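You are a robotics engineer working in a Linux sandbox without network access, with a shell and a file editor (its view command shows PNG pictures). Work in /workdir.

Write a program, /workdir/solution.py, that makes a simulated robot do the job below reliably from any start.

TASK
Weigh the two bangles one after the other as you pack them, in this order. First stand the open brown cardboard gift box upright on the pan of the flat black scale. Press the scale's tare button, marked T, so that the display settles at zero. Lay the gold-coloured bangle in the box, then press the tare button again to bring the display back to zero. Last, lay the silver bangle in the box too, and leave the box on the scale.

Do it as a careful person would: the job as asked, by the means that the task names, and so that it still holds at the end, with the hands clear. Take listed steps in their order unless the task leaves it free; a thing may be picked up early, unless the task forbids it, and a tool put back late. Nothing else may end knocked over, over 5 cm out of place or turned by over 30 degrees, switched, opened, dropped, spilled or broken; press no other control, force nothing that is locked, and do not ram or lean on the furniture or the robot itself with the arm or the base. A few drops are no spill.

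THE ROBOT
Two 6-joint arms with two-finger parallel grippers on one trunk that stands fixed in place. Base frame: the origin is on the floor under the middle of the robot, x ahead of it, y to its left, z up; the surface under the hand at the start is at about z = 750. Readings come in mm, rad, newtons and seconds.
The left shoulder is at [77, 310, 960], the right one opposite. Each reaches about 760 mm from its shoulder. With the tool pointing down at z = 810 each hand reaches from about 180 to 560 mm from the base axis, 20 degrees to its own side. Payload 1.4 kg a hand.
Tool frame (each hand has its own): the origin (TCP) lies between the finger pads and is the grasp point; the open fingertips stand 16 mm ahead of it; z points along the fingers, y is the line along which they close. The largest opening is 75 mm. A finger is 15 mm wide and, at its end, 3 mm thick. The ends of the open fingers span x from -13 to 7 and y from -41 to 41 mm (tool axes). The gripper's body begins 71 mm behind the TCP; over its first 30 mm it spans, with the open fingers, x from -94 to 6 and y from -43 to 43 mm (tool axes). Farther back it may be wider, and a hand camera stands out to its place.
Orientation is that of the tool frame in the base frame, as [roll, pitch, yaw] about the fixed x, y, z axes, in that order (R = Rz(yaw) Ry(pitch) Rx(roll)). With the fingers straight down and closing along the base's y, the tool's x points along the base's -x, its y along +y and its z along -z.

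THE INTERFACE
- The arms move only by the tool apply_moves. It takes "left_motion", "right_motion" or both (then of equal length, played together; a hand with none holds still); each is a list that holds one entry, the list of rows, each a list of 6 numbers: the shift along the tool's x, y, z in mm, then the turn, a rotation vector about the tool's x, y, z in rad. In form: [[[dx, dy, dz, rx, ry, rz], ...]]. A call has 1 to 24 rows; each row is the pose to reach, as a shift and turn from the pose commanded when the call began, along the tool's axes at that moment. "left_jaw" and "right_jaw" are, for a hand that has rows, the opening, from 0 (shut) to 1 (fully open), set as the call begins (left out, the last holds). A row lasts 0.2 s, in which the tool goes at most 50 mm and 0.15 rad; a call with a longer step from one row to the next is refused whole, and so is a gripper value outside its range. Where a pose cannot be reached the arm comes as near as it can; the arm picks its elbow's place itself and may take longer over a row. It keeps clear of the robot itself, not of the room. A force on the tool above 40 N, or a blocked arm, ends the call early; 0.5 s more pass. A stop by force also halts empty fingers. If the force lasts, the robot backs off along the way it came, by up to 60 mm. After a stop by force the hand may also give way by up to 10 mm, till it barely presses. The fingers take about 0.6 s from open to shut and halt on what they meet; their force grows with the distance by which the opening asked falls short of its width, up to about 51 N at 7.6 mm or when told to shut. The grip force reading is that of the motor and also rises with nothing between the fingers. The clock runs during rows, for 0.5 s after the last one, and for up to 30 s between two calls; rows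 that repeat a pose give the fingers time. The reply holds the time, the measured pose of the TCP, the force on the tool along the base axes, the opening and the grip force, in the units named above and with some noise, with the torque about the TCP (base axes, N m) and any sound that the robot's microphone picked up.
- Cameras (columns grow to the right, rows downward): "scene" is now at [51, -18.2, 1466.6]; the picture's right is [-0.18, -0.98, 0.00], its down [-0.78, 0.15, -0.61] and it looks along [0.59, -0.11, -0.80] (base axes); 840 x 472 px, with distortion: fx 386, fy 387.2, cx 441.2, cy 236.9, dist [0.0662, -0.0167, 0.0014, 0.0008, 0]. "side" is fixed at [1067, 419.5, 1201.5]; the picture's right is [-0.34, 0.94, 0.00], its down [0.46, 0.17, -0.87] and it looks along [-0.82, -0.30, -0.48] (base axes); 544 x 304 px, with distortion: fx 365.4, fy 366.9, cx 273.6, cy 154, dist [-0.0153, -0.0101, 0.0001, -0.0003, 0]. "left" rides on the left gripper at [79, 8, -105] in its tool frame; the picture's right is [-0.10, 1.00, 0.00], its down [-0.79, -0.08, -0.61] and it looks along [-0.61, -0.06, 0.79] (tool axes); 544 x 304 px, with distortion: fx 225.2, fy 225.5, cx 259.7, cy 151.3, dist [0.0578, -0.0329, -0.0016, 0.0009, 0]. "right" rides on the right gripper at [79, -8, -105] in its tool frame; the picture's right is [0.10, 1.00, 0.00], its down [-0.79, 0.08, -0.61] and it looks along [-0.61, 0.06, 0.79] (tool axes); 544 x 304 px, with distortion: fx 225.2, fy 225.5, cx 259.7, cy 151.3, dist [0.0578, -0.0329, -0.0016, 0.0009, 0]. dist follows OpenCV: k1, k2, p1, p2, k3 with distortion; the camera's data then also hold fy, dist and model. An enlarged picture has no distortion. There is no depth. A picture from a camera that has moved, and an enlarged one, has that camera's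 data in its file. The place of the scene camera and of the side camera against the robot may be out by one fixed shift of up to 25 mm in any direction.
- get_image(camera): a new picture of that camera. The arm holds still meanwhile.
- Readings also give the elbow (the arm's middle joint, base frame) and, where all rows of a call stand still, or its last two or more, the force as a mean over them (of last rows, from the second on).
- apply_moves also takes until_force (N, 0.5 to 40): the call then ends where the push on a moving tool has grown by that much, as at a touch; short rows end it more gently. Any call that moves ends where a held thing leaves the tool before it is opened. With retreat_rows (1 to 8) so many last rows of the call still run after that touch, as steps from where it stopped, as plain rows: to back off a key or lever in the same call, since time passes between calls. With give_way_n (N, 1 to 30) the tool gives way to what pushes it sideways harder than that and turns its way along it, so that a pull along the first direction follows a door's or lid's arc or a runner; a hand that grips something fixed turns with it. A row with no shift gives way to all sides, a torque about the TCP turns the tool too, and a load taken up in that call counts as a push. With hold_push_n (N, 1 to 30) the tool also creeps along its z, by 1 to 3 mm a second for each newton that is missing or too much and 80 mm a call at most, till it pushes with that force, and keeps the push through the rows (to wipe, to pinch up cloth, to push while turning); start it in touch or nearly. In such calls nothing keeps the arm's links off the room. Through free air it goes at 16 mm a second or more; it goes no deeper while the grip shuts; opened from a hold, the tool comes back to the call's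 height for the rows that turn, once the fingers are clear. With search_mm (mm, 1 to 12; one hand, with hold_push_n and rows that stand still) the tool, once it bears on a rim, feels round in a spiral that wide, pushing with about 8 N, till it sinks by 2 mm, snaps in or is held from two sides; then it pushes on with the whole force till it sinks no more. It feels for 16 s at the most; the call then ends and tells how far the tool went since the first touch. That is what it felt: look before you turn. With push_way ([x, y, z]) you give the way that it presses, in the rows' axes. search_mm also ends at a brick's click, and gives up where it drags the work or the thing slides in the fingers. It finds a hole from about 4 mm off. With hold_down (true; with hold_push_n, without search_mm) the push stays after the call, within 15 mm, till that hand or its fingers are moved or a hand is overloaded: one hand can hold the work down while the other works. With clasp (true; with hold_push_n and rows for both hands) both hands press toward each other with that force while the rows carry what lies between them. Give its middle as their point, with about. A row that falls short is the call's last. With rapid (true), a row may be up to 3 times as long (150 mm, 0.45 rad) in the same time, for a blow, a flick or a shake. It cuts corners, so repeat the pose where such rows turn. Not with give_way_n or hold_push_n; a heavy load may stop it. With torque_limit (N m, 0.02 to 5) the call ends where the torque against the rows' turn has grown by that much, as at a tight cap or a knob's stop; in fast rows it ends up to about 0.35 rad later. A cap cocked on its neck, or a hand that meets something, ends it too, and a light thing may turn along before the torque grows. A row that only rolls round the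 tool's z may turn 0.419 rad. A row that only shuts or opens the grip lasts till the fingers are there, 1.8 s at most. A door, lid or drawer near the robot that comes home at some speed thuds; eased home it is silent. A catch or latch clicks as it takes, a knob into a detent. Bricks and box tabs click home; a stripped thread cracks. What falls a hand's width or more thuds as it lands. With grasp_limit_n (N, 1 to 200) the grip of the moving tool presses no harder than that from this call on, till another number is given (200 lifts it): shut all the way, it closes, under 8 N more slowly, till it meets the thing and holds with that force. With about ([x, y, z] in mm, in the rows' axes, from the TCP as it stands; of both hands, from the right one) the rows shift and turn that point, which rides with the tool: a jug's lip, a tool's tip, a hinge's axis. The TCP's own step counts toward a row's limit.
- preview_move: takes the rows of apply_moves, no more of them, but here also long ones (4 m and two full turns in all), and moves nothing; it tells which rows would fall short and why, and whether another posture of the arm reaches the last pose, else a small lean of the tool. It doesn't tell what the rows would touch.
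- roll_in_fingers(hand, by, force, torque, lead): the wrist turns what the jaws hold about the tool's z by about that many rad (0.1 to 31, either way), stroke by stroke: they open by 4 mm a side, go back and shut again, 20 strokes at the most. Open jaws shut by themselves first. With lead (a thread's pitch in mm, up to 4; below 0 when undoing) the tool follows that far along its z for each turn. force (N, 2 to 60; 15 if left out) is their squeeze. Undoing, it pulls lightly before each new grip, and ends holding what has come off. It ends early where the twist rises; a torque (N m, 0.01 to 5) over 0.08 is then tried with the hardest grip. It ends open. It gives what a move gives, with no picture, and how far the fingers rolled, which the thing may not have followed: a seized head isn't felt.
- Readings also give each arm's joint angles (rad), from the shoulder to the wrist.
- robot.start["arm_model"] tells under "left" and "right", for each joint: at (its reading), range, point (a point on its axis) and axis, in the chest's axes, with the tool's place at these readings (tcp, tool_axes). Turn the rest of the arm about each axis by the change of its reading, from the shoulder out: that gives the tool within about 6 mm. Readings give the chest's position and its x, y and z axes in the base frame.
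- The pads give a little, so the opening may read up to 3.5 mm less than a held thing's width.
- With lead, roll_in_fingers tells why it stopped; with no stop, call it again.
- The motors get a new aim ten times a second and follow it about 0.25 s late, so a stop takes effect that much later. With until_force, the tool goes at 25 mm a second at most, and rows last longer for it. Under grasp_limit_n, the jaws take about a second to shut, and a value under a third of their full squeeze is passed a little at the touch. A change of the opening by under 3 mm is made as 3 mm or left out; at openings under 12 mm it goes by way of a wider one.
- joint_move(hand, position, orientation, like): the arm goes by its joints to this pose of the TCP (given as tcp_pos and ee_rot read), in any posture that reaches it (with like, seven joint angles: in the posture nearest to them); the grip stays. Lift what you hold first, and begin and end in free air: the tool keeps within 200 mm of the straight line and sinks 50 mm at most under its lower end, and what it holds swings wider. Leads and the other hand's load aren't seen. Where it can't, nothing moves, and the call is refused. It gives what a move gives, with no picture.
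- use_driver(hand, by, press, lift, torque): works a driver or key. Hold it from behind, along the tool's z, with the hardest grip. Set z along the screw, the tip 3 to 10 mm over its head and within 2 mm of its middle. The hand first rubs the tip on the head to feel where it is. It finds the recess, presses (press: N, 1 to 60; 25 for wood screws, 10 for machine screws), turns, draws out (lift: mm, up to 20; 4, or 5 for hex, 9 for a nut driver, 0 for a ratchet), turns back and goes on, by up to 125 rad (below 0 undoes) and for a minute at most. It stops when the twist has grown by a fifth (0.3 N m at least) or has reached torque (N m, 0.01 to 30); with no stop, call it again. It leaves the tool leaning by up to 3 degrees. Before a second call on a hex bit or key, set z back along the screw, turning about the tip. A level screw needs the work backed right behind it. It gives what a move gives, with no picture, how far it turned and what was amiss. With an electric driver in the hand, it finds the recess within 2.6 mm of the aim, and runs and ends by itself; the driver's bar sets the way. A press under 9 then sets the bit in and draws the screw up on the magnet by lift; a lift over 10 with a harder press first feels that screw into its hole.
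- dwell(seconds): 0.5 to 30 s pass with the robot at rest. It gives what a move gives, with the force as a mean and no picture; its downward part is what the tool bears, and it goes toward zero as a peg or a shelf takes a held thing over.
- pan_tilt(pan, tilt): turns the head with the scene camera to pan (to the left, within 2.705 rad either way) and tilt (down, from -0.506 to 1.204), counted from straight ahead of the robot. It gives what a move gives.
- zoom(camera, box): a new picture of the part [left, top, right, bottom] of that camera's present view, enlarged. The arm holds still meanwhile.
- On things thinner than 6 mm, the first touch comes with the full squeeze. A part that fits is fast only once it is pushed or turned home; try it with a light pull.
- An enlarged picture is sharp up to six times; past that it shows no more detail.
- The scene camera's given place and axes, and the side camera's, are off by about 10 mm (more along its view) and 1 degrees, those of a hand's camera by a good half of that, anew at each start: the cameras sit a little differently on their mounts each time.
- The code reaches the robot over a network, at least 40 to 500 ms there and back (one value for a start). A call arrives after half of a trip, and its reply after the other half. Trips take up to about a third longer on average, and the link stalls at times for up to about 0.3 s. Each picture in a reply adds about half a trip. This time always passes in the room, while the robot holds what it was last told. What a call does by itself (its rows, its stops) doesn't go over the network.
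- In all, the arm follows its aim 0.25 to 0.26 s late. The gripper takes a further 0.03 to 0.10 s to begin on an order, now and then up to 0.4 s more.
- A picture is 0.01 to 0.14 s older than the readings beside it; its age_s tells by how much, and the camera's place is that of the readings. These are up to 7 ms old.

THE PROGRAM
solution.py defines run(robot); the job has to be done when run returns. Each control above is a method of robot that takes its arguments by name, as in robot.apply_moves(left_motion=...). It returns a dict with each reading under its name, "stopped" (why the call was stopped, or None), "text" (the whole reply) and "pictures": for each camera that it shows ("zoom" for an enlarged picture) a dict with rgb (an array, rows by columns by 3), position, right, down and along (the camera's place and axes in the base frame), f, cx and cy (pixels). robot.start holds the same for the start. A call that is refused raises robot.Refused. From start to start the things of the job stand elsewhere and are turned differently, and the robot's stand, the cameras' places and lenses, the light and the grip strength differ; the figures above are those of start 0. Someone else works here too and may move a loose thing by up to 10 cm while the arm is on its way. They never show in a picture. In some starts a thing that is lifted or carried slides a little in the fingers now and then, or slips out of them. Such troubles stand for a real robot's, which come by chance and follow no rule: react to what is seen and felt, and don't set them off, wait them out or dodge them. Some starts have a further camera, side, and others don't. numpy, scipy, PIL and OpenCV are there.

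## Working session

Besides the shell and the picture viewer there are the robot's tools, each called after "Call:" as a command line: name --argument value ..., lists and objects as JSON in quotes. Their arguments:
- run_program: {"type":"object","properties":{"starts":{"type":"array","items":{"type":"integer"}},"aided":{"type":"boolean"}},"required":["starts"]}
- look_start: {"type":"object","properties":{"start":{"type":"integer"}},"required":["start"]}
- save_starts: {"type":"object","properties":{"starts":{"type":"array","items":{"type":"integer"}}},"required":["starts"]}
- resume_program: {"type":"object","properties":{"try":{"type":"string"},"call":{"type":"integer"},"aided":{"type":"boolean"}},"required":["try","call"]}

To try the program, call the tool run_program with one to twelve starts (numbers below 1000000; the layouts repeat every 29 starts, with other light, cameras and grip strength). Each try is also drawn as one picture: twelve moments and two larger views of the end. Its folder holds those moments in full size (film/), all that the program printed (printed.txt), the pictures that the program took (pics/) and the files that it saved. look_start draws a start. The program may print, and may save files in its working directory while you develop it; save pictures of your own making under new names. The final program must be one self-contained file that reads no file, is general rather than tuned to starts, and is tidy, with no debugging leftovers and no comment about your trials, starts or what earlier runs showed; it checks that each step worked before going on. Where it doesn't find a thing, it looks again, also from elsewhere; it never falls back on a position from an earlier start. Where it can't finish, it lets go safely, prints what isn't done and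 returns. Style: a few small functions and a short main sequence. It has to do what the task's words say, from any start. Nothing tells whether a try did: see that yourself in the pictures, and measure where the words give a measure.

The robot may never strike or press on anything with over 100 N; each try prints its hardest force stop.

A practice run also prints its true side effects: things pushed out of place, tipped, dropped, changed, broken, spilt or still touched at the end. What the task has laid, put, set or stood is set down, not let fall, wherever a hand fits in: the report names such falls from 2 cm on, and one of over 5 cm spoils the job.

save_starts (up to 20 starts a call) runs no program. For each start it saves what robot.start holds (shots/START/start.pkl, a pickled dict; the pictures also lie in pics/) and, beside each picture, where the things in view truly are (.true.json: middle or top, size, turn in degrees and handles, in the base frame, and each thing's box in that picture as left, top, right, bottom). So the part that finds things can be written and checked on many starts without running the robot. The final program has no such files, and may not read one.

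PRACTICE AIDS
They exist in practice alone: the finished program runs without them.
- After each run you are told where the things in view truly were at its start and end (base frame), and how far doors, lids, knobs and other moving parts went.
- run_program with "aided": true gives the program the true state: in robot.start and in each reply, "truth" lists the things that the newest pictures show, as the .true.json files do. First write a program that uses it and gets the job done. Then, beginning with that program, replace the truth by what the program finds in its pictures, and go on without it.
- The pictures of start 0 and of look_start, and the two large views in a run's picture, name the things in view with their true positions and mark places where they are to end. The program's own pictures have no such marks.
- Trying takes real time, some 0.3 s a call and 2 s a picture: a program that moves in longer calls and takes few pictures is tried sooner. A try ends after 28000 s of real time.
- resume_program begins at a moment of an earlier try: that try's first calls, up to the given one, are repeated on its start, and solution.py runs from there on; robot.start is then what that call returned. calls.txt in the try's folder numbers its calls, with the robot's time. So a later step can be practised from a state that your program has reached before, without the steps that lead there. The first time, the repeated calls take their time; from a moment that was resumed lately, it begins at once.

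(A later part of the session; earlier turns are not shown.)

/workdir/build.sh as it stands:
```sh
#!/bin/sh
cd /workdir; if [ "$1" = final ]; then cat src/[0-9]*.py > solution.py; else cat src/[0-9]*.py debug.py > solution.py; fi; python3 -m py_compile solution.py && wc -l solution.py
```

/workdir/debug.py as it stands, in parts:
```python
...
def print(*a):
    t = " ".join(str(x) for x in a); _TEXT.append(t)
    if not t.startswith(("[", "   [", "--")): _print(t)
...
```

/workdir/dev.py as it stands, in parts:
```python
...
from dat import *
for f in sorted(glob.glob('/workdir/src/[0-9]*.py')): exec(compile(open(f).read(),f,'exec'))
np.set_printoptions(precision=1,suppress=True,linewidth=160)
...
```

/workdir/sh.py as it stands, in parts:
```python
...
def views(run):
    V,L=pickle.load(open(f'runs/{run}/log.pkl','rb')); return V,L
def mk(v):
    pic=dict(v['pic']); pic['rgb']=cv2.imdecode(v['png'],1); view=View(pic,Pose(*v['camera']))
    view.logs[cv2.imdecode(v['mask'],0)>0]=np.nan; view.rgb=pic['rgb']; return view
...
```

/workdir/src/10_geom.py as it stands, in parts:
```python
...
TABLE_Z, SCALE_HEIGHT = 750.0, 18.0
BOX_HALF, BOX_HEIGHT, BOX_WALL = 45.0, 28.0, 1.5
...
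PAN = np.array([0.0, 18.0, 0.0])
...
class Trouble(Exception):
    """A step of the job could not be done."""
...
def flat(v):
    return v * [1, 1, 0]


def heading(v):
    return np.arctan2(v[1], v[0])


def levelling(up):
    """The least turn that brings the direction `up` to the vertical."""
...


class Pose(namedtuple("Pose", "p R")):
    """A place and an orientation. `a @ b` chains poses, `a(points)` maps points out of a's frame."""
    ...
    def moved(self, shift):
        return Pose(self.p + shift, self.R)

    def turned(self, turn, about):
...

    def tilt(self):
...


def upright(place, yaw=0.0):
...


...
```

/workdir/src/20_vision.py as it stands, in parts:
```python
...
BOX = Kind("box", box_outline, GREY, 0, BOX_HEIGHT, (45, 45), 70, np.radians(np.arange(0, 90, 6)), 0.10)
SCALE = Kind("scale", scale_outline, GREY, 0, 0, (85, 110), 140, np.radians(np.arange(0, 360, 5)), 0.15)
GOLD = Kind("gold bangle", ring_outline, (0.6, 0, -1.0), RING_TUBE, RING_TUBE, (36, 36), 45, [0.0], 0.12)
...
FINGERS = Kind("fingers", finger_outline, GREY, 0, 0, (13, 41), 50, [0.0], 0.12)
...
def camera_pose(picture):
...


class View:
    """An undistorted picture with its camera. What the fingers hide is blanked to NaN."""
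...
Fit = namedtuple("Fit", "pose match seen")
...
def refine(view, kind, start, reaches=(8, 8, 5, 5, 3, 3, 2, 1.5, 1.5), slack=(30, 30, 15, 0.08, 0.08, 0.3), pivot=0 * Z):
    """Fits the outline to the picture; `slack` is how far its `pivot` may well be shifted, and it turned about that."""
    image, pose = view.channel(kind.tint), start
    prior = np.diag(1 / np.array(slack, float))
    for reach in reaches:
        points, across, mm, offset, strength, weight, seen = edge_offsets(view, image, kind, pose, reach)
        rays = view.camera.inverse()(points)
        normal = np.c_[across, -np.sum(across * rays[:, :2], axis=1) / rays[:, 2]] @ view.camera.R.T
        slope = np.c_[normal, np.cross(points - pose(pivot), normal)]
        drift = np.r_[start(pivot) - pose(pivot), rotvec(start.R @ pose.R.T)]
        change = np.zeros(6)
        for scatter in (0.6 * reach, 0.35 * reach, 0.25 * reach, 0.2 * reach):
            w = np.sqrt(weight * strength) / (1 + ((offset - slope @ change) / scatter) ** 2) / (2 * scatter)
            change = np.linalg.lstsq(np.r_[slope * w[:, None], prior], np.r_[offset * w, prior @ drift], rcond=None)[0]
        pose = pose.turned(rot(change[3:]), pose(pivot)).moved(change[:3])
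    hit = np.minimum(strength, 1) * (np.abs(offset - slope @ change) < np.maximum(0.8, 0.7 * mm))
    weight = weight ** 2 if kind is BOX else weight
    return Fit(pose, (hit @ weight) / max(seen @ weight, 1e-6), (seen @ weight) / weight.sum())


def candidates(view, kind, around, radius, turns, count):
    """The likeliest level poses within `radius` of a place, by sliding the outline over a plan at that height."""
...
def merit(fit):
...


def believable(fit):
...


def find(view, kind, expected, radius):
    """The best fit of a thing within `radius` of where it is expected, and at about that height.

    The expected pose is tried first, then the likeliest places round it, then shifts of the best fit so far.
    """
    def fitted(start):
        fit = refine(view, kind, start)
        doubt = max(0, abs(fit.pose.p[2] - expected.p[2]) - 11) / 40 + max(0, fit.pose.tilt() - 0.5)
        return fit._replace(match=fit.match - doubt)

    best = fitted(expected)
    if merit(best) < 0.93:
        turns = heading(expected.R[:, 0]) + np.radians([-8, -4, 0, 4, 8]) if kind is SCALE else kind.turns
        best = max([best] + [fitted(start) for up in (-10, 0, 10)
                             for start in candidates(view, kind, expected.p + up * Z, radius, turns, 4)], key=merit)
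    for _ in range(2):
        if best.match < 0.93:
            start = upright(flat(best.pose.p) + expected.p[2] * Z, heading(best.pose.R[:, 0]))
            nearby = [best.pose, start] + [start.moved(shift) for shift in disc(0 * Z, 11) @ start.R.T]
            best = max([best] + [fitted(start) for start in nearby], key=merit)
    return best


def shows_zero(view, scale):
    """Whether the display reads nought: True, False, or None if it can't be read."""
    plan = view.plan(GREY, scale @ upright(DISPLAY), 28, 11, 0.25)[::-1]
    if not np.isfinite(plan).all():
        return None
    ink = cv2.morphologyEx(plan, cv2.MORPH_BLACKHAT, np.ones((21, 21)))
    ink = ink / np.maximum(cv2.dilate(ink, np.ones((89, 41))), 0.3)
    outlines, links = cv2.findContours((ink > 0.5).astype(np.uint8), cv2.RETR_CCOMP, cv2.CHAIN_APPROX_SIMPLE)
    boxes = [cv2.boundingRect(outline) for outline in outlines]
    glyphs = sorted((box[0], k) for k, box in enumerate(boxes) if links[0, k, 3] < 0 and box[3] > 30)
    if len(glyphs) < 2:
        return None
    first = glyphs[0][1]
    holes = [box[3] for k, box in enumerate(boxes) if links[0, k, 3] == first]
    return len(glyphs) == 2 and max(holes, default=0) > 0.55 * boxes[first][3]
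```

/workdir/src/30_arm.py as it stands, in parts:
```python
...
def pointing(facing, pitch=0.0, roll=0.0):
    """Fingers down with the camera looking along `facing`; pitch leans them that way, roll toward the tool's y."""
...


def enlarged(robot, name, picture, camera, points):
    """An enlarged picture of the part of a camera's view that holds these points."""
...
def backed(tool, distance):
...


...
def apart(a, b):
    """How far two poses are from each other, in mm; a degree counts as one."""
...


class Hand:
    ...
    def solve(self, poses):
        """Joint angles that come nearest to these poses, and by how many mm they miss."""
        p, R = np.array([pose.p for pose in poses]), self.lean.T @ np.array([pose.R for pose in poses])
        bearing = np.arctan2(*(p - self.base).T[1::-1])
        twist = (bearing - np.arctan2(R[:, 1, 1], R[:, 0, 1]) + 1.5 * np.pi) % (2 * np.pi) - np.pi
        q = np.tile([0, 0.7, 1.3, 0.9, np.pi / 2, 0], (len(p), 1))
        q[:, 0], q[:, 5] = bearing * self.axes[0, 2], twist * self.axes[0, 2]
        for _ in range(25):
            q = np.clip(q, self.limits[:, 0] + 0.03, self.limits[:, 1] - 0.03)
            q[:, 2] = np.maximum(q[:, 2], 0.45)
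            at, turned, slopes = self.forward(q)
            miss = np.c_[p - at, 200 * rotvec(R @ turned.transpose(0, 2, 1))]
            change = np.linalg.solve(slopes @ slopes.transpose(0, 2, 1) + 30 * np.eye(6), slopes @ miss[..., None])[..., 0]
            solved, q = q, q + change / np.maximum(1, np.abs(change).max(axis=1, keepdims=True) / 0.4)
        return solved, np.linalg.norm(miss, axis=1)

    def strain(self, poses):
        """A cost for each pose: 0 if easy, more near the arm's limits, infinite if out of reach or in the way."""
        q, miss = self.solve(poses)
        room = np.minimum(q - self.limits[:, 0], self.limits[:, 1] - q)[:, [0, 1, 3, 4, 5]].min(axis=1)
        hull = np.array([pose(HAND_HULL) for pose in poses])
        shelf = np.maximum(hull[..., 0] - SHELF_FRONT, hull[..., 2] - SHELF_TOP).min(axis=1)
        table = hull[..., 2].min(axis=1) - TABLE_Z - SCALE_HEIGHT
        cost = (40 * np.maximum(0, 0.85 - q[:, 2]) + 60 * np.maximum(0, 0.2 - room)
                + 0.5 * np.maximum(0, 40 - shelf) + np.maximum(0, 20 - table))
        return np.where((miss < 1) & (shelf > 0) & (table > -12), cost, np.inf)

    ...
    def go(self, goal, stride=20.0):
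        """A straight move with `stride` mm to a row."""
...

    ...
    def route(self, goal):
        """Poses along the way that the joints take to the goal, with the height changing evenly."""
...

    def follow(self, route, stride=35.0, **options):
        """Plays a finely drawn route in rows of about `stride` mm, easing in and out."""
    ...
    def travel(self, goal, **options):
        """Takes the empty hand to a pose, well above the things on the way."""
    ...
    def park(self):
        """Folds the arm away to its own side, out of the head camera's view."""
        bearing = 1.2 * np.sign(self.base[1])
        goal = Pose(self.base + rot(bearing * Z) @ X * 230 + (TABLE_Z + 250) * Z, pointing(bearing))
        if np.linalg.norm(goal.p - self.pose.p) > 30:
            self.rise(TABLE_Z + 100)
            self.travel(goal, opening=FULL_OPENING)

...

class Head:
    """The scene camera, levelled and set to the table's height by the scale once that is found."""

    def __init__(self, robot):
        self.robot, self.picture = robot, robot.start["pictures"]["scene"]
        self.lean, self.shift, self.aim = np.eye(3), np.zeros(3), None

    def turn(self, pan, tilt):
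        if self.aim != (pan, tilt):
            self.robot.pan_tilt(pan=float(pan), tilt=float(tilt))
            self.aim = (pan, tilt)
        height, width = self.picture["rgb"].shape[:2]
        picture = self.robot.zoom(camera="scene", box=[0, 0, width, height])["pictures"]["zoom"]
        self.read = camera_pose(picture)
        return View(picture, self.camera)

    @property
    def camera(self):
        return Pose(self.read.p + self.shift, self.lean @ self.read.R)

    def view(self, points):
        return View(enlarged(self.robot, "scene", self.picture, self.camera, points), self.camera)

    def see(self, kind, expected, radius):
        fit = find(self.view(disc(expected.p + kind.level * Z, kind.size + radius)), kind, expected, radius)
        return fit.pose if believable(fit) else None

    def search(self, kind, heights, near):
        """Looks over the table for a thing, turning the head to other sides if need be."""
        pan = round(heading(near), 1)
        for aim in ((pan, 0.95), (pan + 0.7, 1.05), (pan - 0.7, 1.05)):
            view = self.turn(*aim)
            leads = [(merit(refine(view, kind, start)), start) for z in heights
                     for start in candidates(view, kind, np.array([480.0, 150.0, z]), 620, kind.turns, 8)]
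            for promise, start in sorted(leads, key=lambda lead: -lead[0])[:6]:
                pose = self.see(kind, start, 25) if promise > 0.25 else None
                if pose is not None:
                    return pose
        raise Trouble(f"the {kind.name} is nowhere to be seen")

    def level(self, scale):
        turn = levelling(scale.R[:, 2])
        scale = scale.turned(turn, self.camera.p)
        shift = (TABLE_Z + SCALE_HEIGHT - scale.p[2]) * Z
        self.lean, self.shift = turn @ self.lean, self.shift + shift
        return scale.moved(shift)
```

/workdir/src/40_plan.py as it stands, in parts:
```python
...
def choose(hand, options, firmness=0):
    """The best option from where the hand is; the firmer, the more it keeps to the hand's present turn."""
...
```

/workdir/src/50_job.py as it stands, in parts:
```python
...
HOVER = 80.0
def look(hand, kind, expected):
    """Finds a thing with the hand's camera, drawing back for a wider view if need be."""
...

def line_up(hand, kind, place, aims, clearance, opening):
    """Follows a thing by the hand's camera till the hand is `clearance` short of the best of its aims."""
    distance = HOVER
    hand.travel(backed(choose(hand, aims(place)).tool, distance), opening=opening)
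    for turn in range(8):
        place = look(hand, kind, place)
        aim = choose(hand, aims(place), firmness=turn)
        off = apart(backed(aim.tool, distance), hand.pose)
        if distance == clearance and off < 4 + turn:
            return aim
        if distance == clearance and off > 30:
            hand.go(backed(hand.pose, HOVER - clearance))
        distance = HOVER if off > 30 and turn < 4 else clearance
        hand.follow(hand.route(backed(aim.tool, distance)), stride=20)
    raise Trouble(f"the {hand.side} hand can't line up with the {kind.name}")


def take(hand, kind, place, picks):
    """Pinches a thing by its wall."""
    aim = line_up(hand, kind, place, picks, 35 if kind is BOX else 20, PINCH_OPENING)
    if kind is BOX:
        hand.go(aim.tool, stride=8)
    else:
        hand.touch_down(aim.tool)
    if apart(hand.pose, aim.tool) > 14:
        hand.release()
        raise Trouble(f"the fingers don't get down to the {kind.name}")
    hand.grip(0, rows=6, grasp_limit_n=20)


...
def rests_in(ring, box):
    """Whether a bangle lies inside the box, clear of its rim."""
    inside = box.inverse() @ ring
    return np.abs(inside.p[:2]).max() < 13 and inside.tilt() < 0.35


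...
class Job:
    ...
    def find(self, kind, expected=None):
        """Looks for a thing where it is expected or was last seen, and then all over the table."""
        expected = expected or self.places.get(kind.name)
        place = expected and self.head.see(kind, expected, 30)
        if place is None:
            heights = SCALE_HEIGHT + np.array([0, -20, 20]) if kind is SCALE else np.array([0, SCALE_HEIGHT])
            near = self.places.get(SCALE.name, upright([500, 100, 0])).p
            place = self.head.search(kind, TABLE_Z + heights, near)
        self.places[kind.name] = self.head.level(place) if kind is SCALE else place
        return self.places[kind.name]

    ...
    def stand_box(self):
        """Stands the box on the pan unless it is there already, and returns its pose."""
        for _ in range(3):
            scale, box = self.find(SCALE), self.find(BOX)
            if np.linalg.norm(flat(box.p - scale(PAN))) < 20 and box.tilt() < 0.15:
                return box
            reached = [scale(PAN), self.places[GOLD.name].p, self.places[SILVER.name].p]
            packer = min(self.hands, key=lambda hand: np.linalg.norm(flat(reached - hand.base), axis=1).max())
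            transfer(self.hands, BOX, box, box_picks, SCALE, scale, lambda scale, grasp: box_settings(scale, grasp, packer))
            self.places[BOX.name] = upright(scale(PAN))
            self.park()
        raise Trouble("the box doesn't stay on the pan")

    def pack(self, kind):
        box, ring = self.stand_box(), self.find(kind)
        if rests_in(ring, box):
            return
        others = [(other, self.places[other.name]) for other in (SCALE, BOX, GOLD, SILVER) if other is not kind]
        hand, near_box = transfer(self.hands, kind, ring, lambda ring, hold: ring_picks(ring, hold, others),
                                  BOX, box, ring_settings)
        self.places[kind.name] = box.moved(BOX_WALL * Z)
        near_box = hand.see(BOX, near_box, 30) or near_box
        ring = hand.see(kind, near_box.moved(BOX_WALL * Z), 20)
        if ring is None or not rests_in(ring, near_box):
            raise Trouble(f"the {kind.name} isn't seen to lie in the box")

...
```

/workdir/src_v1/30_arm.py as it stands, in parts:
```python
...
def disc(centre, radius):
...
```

```bash
cd /workdir && export OMP_NUM_THREADS=1 && python3 t7.py > o_before.txt; python3 - <<'EOF'
def sub(p,a,b):
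    s=open(p).read(); assert s.count(a)==1,(p,a,s.count(a)); open(p,'w').write(s.replace(a,b))
A,V,J='src/30_arm.py','src/20_vision.py','src/50_job.py'
sub(A,"q = np.clip(q, self.limits[:, 0] + 0.03, self.limits[:, 1] - 0.03)","q = np.clip(q, self.limits[:, 0] + 0.1, self.limits[:, 1] - 0.1)")
sub(A,"60 * np.maximum(0, 0.2 - room)","60 * np.maximum(0, 0.25 - room)")
sub(A,"bearing = 1.2 * np.sign(self.base[1])","bearing = 1.7 * np.sign(self.base[1])")
sub(V,"return Fit(pose, (hit @ weight) / max(seen @ weight, 1e-6), (seen @ weight) / weight.sum())",
      "return Fit(pose, (hit @ weight) / max(seen @ weight, 1e-6), (seen @ weight) / min(weight.sum(), 80))")
s=open(V).read(); old=s[s.index('def find('):s.index('def shows_zero')]
sub(V,old,'''def find(view, kind, expected, radius, rise=11):
    """The best fit of a thing within `radius` of where it is expected, and about `rise` of that height.

    The expected pose is tried first, then the likeliest places round it, then shifts of the best fit so far.
    """
    def fitted(start):
        fit = refine(view, kind, start)
        doubt = max(0, abs(fit.pose.p[2] - expected.p[2]) - rise) / 40 + max(0, fit.pose.tilt() - 0.5)
        return fit._replace(match=fit.match - doubt)

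    def rank(fit):
        return merit(fit) - (kind is SCALE) * 0.6 * fit.pose.tilt()

    best = fitted(expected)
    if merit(best) < 0.93:
        turns = heading(expected.R[:, 0]) + np.radians([-8, -4, 0, 4, 8]) if kind is SCALE else kind.turns
        best = max([best] + [fitted(start) for up in np.arange(1 - rise, rise, 10)
                             for start in candidates(view, kind, expected.p + up * Z, radius, turns, 4)], key=rank)
    for _ in range(2):
        if best.match < 0.93:
            start = upright(flat(best.pose.p) + expected.p[2] * Z, heading(best.pose.R[:, 0]))
            nearby = [best.pose, start] + [start.moved(shift) for shift in disc(0 * Z, 11) @ start.R.T]
            best = max([best] + [fitted(start) for start in nearby], key=rank)
    return best


''')
s=open(A).read(); old=s[s.index('class Head:'):]
sub(A,old,'''class Head:
    """The scene camera, levelled and set to the table's height whenever it sees the scale well."""

    def __init__(self, robot):
        self.robot, self.picture = robot, robot.start["pictures"]["scene"]
        self.lean, self.shift, self.aim = np.eye(3), np.zeros(3), None

    def turn(self, pan, tilt):
        if self.aim != (pan, tilt):
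            self.robot.pan_tilt(pan=float(pan), tilt=float(tilt))
            self.aim = (pan, tilt)
        height, width = self.picture["rgb"].shape[:2]
        picture = self.robot.zoom(camera="scene", box=[0, 0, width, height])["pictures"]["zoom"]
        self.read = camera_pose(picture)
        return View(picture, self.camera)

    @property
    def camera(self):
        return Pose(self.read.p + self.shift, self.read.R @ self.lean)

    def view(self, points):
        return View(enlarged(self.robot, "scene", self.picture, self.camera, points), self.camera)

    def level(self, scale):
        turn = levelling(scale.R[:, 2])
        scale = scale.turned(turn, self.camera.p)
        shift = (TABLE_Z + SCALE_HEIGHT - scale.p[2]) * Z
        self.lean, self.shift = self.read.R.T @ turn @ self.camera.R, self.shift + shift
        return scale.moved(shift)

    def see(self, kind, expected, radius):
        """The pose of a thing within `radius` of where it is expected, or None."""
        view = self.view(disc(expected.p + kind.level * Z, kind.size + radius))
        fit = find(view, kind, expected, radius, rise=11 if self.shift.any() else 41)
        if kind is SCALE and fit.match > 0.85:
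            return self.level(fit.pose)
        return fit.pose if believable(fit) else None

    def search(self, kind, heights, near):
        """Looks over the table for a thing, turning the head to other sides if need be."""
        pan = round(heading(near), 1)
        for aim in ((pan, 0.95), (pan + 0.7, 1.05), (pan - 0.7, 1.05)):
            view = self.turn(*aim)
            leads = [(merit(refine(view, kind, start)), start) for z in heights
                     for start in candidates(view, kind, np.array([480.0, 150.0, z]), 620, kind.turns, 8)]
            for promise, start in sorted(leads, key=lambda lead: -lead[0])[:6]:
                pose = self.see(kind, start, 40 if kind is SCALE else 25) if promise > 0.25 else None
                if pose is not None:
                    return pose
        raise Trouble(f"the {kind.name} is nowhere to be seen")


''')
sub(J,'''        self.places[kind.name] = self.head.level(place) if kind is SCALE else place
        return self.places[kind.name]''','''        self.places[kind.name] = place
        return place''')
EOF
python3 t7.py > o_after.txt; diff o_before.txt o_after.txt | sed 's/ t[0-9]\.[0-9]//' | grep '^[<>]' | sort -k2,2n -s | cut -c1-200; python3 -c "
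from dev import *
for k in (BOX,SCALE,GOLD,FINGERS):
    w=k.outline(np.array([-200.,0,150]))[:,6]; print(k.name,(w**2 if k is BOX else w).sum())"
```

```text
< 0 box l side -1 pitch 30 pick 9 roll 15 set 1 roll 0 hov [0. 0.] | r 1 0 2 roll 0 hov [0. 0.] | r 1 0 2 roll 0 hov [0. 0.] [np.float64(0.0), np.float64(0.0)]
> 0 box l side -1 pitch 30 pick 9 roll 15 set 1 roll 0 hov [0. 0.] | r 1 0 5 roll 0 hov [0. 0.] | r 1 0 5 roll 0 hov [0. 0.] [np.float64(0.0), np.float64(0.0)]
< 1 box l side -1 pitch 5 pick 10 roll 25 set 0 roll 0 hov [0. 0.] | l -1 0 4 roll 0 hov [0. 0.] | l -1 0 4 roll 0 hov [0. 0.] [np.float64(0.0), np.float64(0.0)]
> 1 box l side -1 pitch 5 pick 10 roll 25 set 0 roll 0 hov [0. 0.] | l -1 0 6 roll 0 hov [0. 0.] | l 1 0 6 roll 0 hov [0. 0.] [np.float64(0.0), np.float64(0.0)]
< 2 box l side -1 pitch 20 pick 0 roll 0 set 1 roll 0 hov [0. 0.] | l -1 0 6 roll 4 hov [0. 0.] | r 1 0 10 roll 8 hov [0. 0.] [np.float64(0.0), np.float64(0.0)]
> 2 box l side -1 pitch 20 pick 0 roll 0 set 1 roll 0 hov [0. 0.] | l -1 0 6 roll 4 hov [0. 0.] | r 1 0 12 roll 8 hov [0. 0.] [np.float64(0.0), np.float64(0.0)]
< 3 box l side 1 pitch 30 pick 10 roll 20 set 6 roll 5 hov [0. 0.] | r 1 0 2 roll 0 hov [0. 0.] | r 1 0 2 roll 0 hov [0. 0.] [np.float64(0.0), np.float64(0.0)]
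> 3 box l side 1 pitch 30 pick 10 roll 20 set 6 roll 5 hov [0. 0.] | r 1 0 5 roll 0 hov [0. 0.] | r 1 0 5 roll 0 hov [0. 0.] [np.float64(0.0), np.float64(0.0)]
< 5 box l side -1 pitch 35 pick 0 roll 0 set 1 roll 0 hov [0. 0.] | r 1 0 15 roll 12 hov [0. 0.] | r 1 0 15 roll 12 hov [0. 0.] [np.float64(0.0), np.float64(1.0)]
> 5 box l side -1 pitch 35 pick 0 roll 0 set 1 roll 0 hov [0. 0.] | r 1 0 15 roll 12 hov [0. 0.] | r 1 0 15 roll 12 hov [0. 0.] [np.float64(0.0), np.float64(4.0)]
< 7 box l side 1 pitch 0 pick 9 roll 20 set 1 roll 0 hov [0. 0.] | r 1 0 0 roll 0 hov [0. 0.] | r 1 0 0 roll 0 hov [0. 0.] [np.float64(0.0), np.float64(0.0)]
> 7 box l side 1 pitch 0 pick 9 roll 20 set 1 roll 0 hov [0. 1.] | r 1 0 0 roll 0 hov [0. 0.] | r 1 0 0 roll 0 hov [0. 0.] [np.float64(0.0), np.float64(0.0)]
< 8 box l side -1 pitch 30 pick 0 roll 0 set 1 roll 0 hov [0. 0.] | r 1 0 2 roll 0 hov [0. 0.] | r 1 0 2 roll 0 hov [0. 0.] [np.float64(0.0), np.float64(0.0)]
> 8 box l side -1 pitch 30 pick 0 roll 0 set 1 roll 0 hov [0. 0.] | r 1 0 5 roll 0 hov [0. 0.] | r 1 0 5 roll 0 hov [0. 0.] [np.float64(0.0), np.float64(0.0)]
< 9 box l side -1 pitch 30 pick 14 roll 30 set 1 roll 0 hov [0. 0.] | r 1 0 2 roll 0 hov [0. 0.] | r 1 0 2 roll 0 hov [0. 0.] [np.float64(0.0), np.float64(0.0)]
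> 9 box l side -1 pitch 30 pick 14 roll 30 set 1 roll 0 hov [0. 0.] | r 1 0 5 roll 0 hov [0. 0.] | r 1 0 5 roll 0 hov [0. 0.] [np.float64(0.0), np.float64(0.0)]
< 10 box l side 1 pitch 25 pick 0 roll 0 set 0 roll 0 hov [0. 0.] | l -1 0 0 roll 0 hov [0. 0.] | r 1 0 5 roll 0 hov [0. 0.] [np.float64(0.0), np.float64(0.0)]
> 10 box l side 1 pitch 25 pick 0 roll 0 set 0 roll 0 hov [0. 0.] | l -1 0 0 roll 0 hov [0. 0.] | r 1 0 6 roll 0 hov [0. 0.] [np.float64(0.0), np.float64(0.0)]
< 11 box l side -1 pitch 0 pick 0 roll 0 set 0 roll 0 hov [0. 0.] | r -1 0 0 roll 0 hov [0. 0.] | r -1 0 0 roll 0 hov [0. 0.] [np.float64(0.0), np.float64(0.0)]
> 11 box l side -1 pitch 0 pick 0 roll 0 set 0 roll 0 hov [0. 0.] | r 1 0 0 roll 0 hov [0. 0.] | r 1 0 0 roll 0 hov [0. 0.] [np.float64(0.0), np.float64(0.0)]
< 12 box l side -1 pitch 30 pick 10 roll 25 set 0 roll 0 hov [0. 0.] | r 1 0 1 roll 0 hov [0. 0.] | r 1 0 1 roll 0 hov [0. 0.] [np.float64(0.0), np.float64(0.0)]
> 12 box l side -1 pitch 30 pick 10 roll 25 set 0 roll 0 hov [0. 0.] | r 1 0 1 roll 0 hov [0. 0.] | r 1 0 1 roll 0 hov [0. 0.] [np.float64(0.0), np.float64(0.0)]
< 13 box l side 1 pitch 20 pick 0 roll 0 set 0 roll 0 hov [0. 0.] | l -1 0 3 roll 0 hov [0. 0.] | r -1 0 4 roll 0 hov [0. 0.] [np.float64(0.0), np.float64(0.0)]
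> 13 box l side 1 pitch 20 pick 0 roll 0 set 0 roll 0 hov [0. 0.] | l -1 0 5 roll 4 hov [0. 0.] | r 1 0 6 roll 0 hov [0. 0.] [np.float64(0.0), np.float64(0.0)]
< 14 box l side 1 pitch 5 pick 11 roll 25 set 0 roll 0 hov [0. 0.] | l -1 0 4 roll 0 hov [0. 0.] | l -1 0 4 roll 0 hov [0. 0.] [np.float64(0.0), np.float64(0.0)]
> 14 box l side 1 pitch 5 pick 11 roll 25 set 0 roll 0 hov [0. 0.] | l 1 0 6 roll 0 hov [0. 0.] | l -1 0 6 roll 0 hov [0. 0.] [np.float64(0.0), np.float64(0.0)]
< 15 box l side 1 pitch 30 pick 8 roll 15 set 1 roll 0 hov [0. 0.] | l -1 0 5 roll 4 hov [0. 0.] | r -1 0 12 roll 8 hov [0. 0.] [np.float64(0.0), np.float64(0.0)]
> 15 box l side 1 pitch 30 pick 8 roll 15 set 1 roll 0 hov [0. 0.] | l -1 0 5 roll 4 hov [0. 0.] | r -1 0 12 roll 8 hov [0. 0.] [np.float64(0.0), np.float64(0.0)]
< 16 box l side 1 pitch 30 pick 0 roll 0 set 0 roll 0 hov [0. 0.] | l -1 0 4 roll 0 hov [0. 0.] | l -1 0 4 roll 0 hov [0. 0.] [np.float64(0.0), np.float64(0.0)]
> 16 box l side 1 pitch 30 pick 0 roll 0 set 0 roll 0 hov [0. 0.] | l -1 0 6 roll 0 hov [0. 0.] | l 1 0 6 roll 0 hov [0. 0.] [np.float64(0.0), np.float64(0.0)]
< 17 box l side 1 pitch 25 pick 0 roll 0 set 1 roll 0 hov [0. 0.] | l -1 0 5 roll 4 hov [0. 0.] | r -1 0 12 roll 8 hov [0. 0.] [np.float64(0.0), np.float64(0.0)]
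> 17 box l side 1 pitch 25 pick 0 roll 0 set 1 roll 0 hov [0. 0.] | l -1 0 5 roll 4 hov [0. 0.] | r -1 0 12 roll 8 hov [0. 0.] [np.float64(0.0), np.float64(0.0)]
< 18 box l side 1 pitch 35 pick 0 roll 0 set 1 roll 0 hov [0. 0.] | l -1 0 5 roll 4 hov [0. 0.] | r -1 0 12 roll 8 hov [0. 0.] [np.float64(0.0), np.float64(0.0)]
> 18 box l side 1 pitch 35 pick 0 roll 0 set 1 roll 0 hov [0. 0.] | l -1 0 5 roll 4 hov [0. 0.] | r -1 0 12 roll 8 hov [0. 0.] [np.float64(0.0), np.float64(0.0)]
< 19 box l side 1 pitch 35 pick 0 roll 0 set 1 roll 0 hov [0. 0.] | l -1 0 5 roll 4 hov [0. 0.] | r -1 0 12 roll 8 hov [0. 0.] [np.float64(0.0), np.float64(0.0)]
> 19 box l side 1 pitch 35 pick 0 roll 0 set 1 roll 0 hov [0. 0.] | l -1 0 5 roll 4 hov [0. 0.] | r -1 0 12 roll 8 hov [0. 0.] [np.float64(0.0), np.float64(0.0)]
< 21 box l side 1 pitch 35 pick 1 roll 0 set 0 roll 0 hov [0. 0.] | l -1 0 3 roll 0 hov [0. 0.] | r -1 0 4 roll 0 hov [0. 0.] [np.float64(0.0), np.float64(0.0)]
> 21 box l side 1 pitch 35 pick 1 roll 0 set 0 roll 0 hov [0. 0.] | l -1 0 5 roll 4 hov [0. 0.] | r 1 0 6 roll 0 hov [0. 0.] [np.float64(0.0), np.float64(0.0)]
< 22 box l side -1 pitch 0 pick 0 roll 0 set 0 roll 0 hov [0. 0.] | l 1 0 0 roll 0 hov [0. 0.] | l 1 0 0 roll 0 hov [0. 0.] [np.float64(0.0), np.float64(inf)]
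> 22 box l side 1 pitch 5 pick 0 roll 0 set 0 roll 0 hov [0. 0.] | l 1 0 0 roll 0 hov [0. 0.] | l 1 0 0 roll 0 hov [0. 0.] [np.float64(0.0), np.float64(inf)]
< 23 box l side 1 pitch 25 pick 18 roll 40 set 9 roll 10 hov [0. 0.] | r 1 0 15 roll 12 hov [0. 0.] | r 1 0 15 roll 12 hov [0. 0.] [np.float64(0.0), np.float64(1.0)]
> 23 box l side 1 pitch 25 pick 18 roll 40 set 9 roll 10 hov [0. 0.] | r 1 0 15 roll 12 hov [0. 0.] | r 1 0 15 roll 12 hov [0. 0.] [np.float64(0.0), np.float64(4.0)]
< 24 box l side -1 pitch 30 pick 18 roll 35 set 1 roll 0 hov [0. 0.] | r 1 0 2 roll 0 hov [0. 0.] | r 1 0 2 roll 0 hov [0. 0.] [np.float64(0.0), np.float64(0.0)]
> 24 box l side -1 pitch 30 pick 18 roll 35 set 1 roll 0 hov [0. 0.] | r 1 0 5 roll 0 hov [0. 0.] | r 1 0 5 roll 0 hov [0. 0.] [np.float64(0.0), np.float64(0.0)]
< 25 box l side -1 pitch 5 pick 14 roll 35 set 0 roll 0 hov [0. 0.] | l -1 0 4 roll 0 hov [0. 0.] | r 1 0 9 roll 8 hov [0. 0.] [np.float64(0.0), np.float64(0.0)]
> 25 box l side -1 pitch 5 pick 14 roll 35 set 0 roll 0 hov [0. 0.] | l 1 0 6 roll 0 hov [0. 0.] | r 1 0 9 roll 8 hov [0. 0.] [np.float64(0.0), np.float64(0.0)]
< 26 box l side -1 pitch 0 pick 0 roll 0 set 0 roll 0 hov [0. 0.] | r 1 0 0 roll 0 hov [0. 0.] | r -1 0 0 roll 0 hov [0. 0.] [np.float64(0.0), np.float64(0.0)]
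> 26 box l side -1 pitch 0 pick 0 roll 0 set 0 roll 0 hov [0. 0.] | r 1 0 0 roll 0 hov [0. 0.] | r 1 0 0 roll 0 hov [0. 0.] [np.float64(0.0), np.float64(0.0)]
< 27 box l side 1 pitch 0 pick 9 roll 20 set 0 roll 0 hov [0. 0.] | r 1 0 0 roll 0 hov [0. 0.] | r 1 0 0 roll 0 hov [0. 0.] [np.float64(0.0), np.float64(0.0)]
> 27 box l side 1 pitch 0 pick 9 roll 20 set 0 roll 0 hov [0. 7.] | r 1 0 0 roll 0 hov [0. 0.] | r 1 0 0 roll 0 hov [0. 0.] [np.float64(0.0), np.float64(0.0)]
< 28 box l side 1 pitch 30 pick 9 roll 20 set 1 roll 0 hov [0. 0.] | l -1 0 5 roll 4 hov [0. 0.] | r -1 0 12 roll 8 hov [0. 0.] [np.float64(0.0), np.float64(0.0)]
> 28 box l side 1 pitch 30 pick 9 roll 20 set 1 roll 0 hov [0. 0.] | l -1 0 5 roll 4 hov [0. 0.] | r -1 0 12 roll 8 hov [0. 0.] [np.float64(0.0), np.float64(0.0)]
box 92.5
scale 120.80000000000001
gold bangle 60.0
fingers 102.0
```

```bash
cd /workdir && cat > ed.py <<'EOF'
def sub(p,a,b):
    s=open(p).read(); assert s.count(a)==1,(p,a,s.count(a)); open(p,'w').write(s.replace(a,b))
def span(p,a,b,new):
    s=open(p).read(); i=s.index(a); j=s.index(b,i) if b else len(s); open(p,'w').write(s[:i]+new+s[j:])
G,V,A,P,J=['/workdir/src/'+n for n in ('10_geom.py','20_vision.py','30_arm.py','40_plan.py','50_job.py')]
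EOF
python3 - <<'EOF'
from ed import *
sub(A,"q = np.clip(q, self.limits[:, 0] + 0.1, self.limits[:, 1] - 0.1)","q = np.clip(q, self.limits[:, 0] + 0.03, self.limits[:, 1] - 0.03)")
sub(A,"np.where((miss < 1) & (shelf > 0)","np.where((miss < 1) & (room > 0.1) & (shelf > 0)")
sub(A,"(TABLE_Z + 250) * Z, pointing(bearing))","(TABLE_Z + 250) * Z, pointing(bearing, 0.2))")
span(J,"def line_up","def take",'''def line_up(hand, kind, place, aims, clearance, opening):
    """Follows a thing by the hand's camera till the hand is `clearance` short of the best of its aims."""
    distance = HOVER
    hand.travel(backed(choose(hand, aims(place)).tool, distance), opening=opening)
    for turn in range(9):
        before, near = hand.pose, distance == clearance
        place = look(hand, kind, place)
        aim = choose(hand, aims(place), firmness=turn)
        off = apart(backed(aim.tool, distance), hand.pose)
        if near and off < 4 + turn:
            return aim
        if near and apart(before, hand.pose) > 20:
            clearance = min(clearance + 15, HOVER)
        elif near and off > 30:
            hand.go(backed(hand.pose, HOVER - clearance))
        distance = HOVER if off > 30 and turn < 4 else clearance
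        hand.follow(hand.route(backed(aim.tool, distance)), stride=20)
    raise Trouble(f"the {hand.side} hand can't line up with the {kind.name}")


''')
sub(J,"np.abs(inside.p[:2]).max() < 13","np.abs(inside.p[:2]).max() < 18")
sub(J,"np.linalg.norm(flat(box.p - scale(PAN))) < 20","np.linalg.norm(flat(box.p - scale(PAN))) < 16")
EOF
cat > t25.py <<'EOF'
from sh import *
import os,time
for run in sorted(os.listdir('runs')):
    if run<'010': continue
    V,L=views(run); v=[v for v in V if v['fits'] and v['fits'][0][0]=='scale' and v['camera'][0][2]>1200]
    wide,zoom=mk(v[0]),mk(v[1]); t=time.time()
    leads=[(merit(refine(wide,SCALE,s)),s) for z in (768,748,788) for s in candidates(wide,SCALE,np.array([480.,150,z]),620,SCALE.turns,8)]
    leads.sort(key=lambda l:-l[0]); t1=time.time()-t; out=[]
    for m,s in leads[:3]:
        f=find(zoom,SCALE,s,40,rise=41); out.append(f'{m:.2f}->{f.match:.2f} z{f.pose.p[2]:.0f} t{np.degrees(f.pose.tilt()):.1f}')
    print(run,out,f'{t1:.1f} {time.time()-t-t1:.1f}',flush=True)
EOF
python3 t25.py
```

```text
010_start40 ['0.90->0.99 z769 t1.0', '0.90->0.99 z769 t1.0', '0.90->0.99 z769 t1.0'] 2.3 0.1
010_start49 ['0.88->0.98 z793 t0.2', '0.88->0.98 z793 t0.2', '0.63->0.89 z792 t0.3'] 2.2 2.1
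010_start52 ['0.90->1.00 z772 t0.4', '0.89->1.00 z773 t0.4', '0.83->1.00 z772 t0.4'] 2.3 0.1
010_start53 ['0.86->0.99 z779 t0.8', '0.82->0.99 z779 t0.9', '0.78->0.98 z779 t0.8'] 2.5 0.1
010_start63 ['0.73->1.00 z777 t1.0', '0.71->1.00 z777 t1.1', '0.69->1.00 z777 t1.1'] 2.5 0.1
010_start67 ['0.90->0.98 z784 t0.2', '0.86->0.99 z784 t0.3', '0.86->0.99 z784 t0.2'] 2.4 0.1
011_start41 ['0.82->0.97 z779 t0.8', '0.82->0.98 z779 t0.8', '0.71->0.98 z779 t0.9'] 2.4 0.1
011_start42 ['0.71->0.98 z784 t0.7', '0.71->0.98 z784 t0.7', '0.70->0.98 z784 t0.8'] 2.3 0.1
011_start43 ['0.90->1.00 z772 t0.3', '0.90->1.00 z772 t0.3', '0.90->1.00 z773 t0.2'] 2.3 0.1
011_start44 ['0.70->1.00 z792 t1.0', '0.69->1.00 z792 t1.0', '0.52->0.93 z792 t1.0'] 2.3 2.1
011_start45 ['0.96->0.99 z763 t0.6', '0.96->1.00 z763 t0.5', '0.96->1.00 z764 t0.7'] 2.3 0.1
011_start46 ['0.93->1.00 z767 t0.4', '0.91->1.00 z766 t0.4', '0.89->1.00 z766 t0.5'] 2.3 0.1
011_start47 ['0.88->1.00 z789 t1.2', '0.83->1.00 z789 t1.3', '0.55->0.00 z768 t0.0'] 2.3 2.0
011_start48 ['0.95->1.00 z791 t0.4', '0.93->1.00 z790 t0.6', '0.57->0.99 z789 t0.6'] 2.2 1.3
011_start61 ['0.76->0.97 z788 t1.4', '0.74->0.96 z788 t1.4', '0.70->0.98 z788 t1.4'] 2.2 1.4
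011_start78 ['0.89->0.98 z777 t1.2', '0.88->0.99 z776 t1.3', '0.87->0.99 z775 t1.4'] 2.2 0.1
011_start81 ['0.88->1.00 z768 t1.3', '0.86->1.00 z767 t1.3', '0.86->1.00 z767 t1.2'] 2.2 0.1
011_start92 ['0.75->1.00 z757 t0.4', '0.72->1.00 z758 t0.4', '0.70->1.00 z758 t0.4'] 2.2 0.1
```

```bash
cd /workdir && python3 - <<'EOF'
from ed import *
sub(J,'''        ring = hand.see(kind, near_box.moved(BOX_WALL * Z), 20)
        if ring is None or not rests_in(ring, near_box):
            raise''','''        if not rests_in(look(hand, kind, near_box.moved(BOX_WALL * Z)), near_box):
            raise''')
EOF
./build.sh
```

```text
1085 solution.py
```

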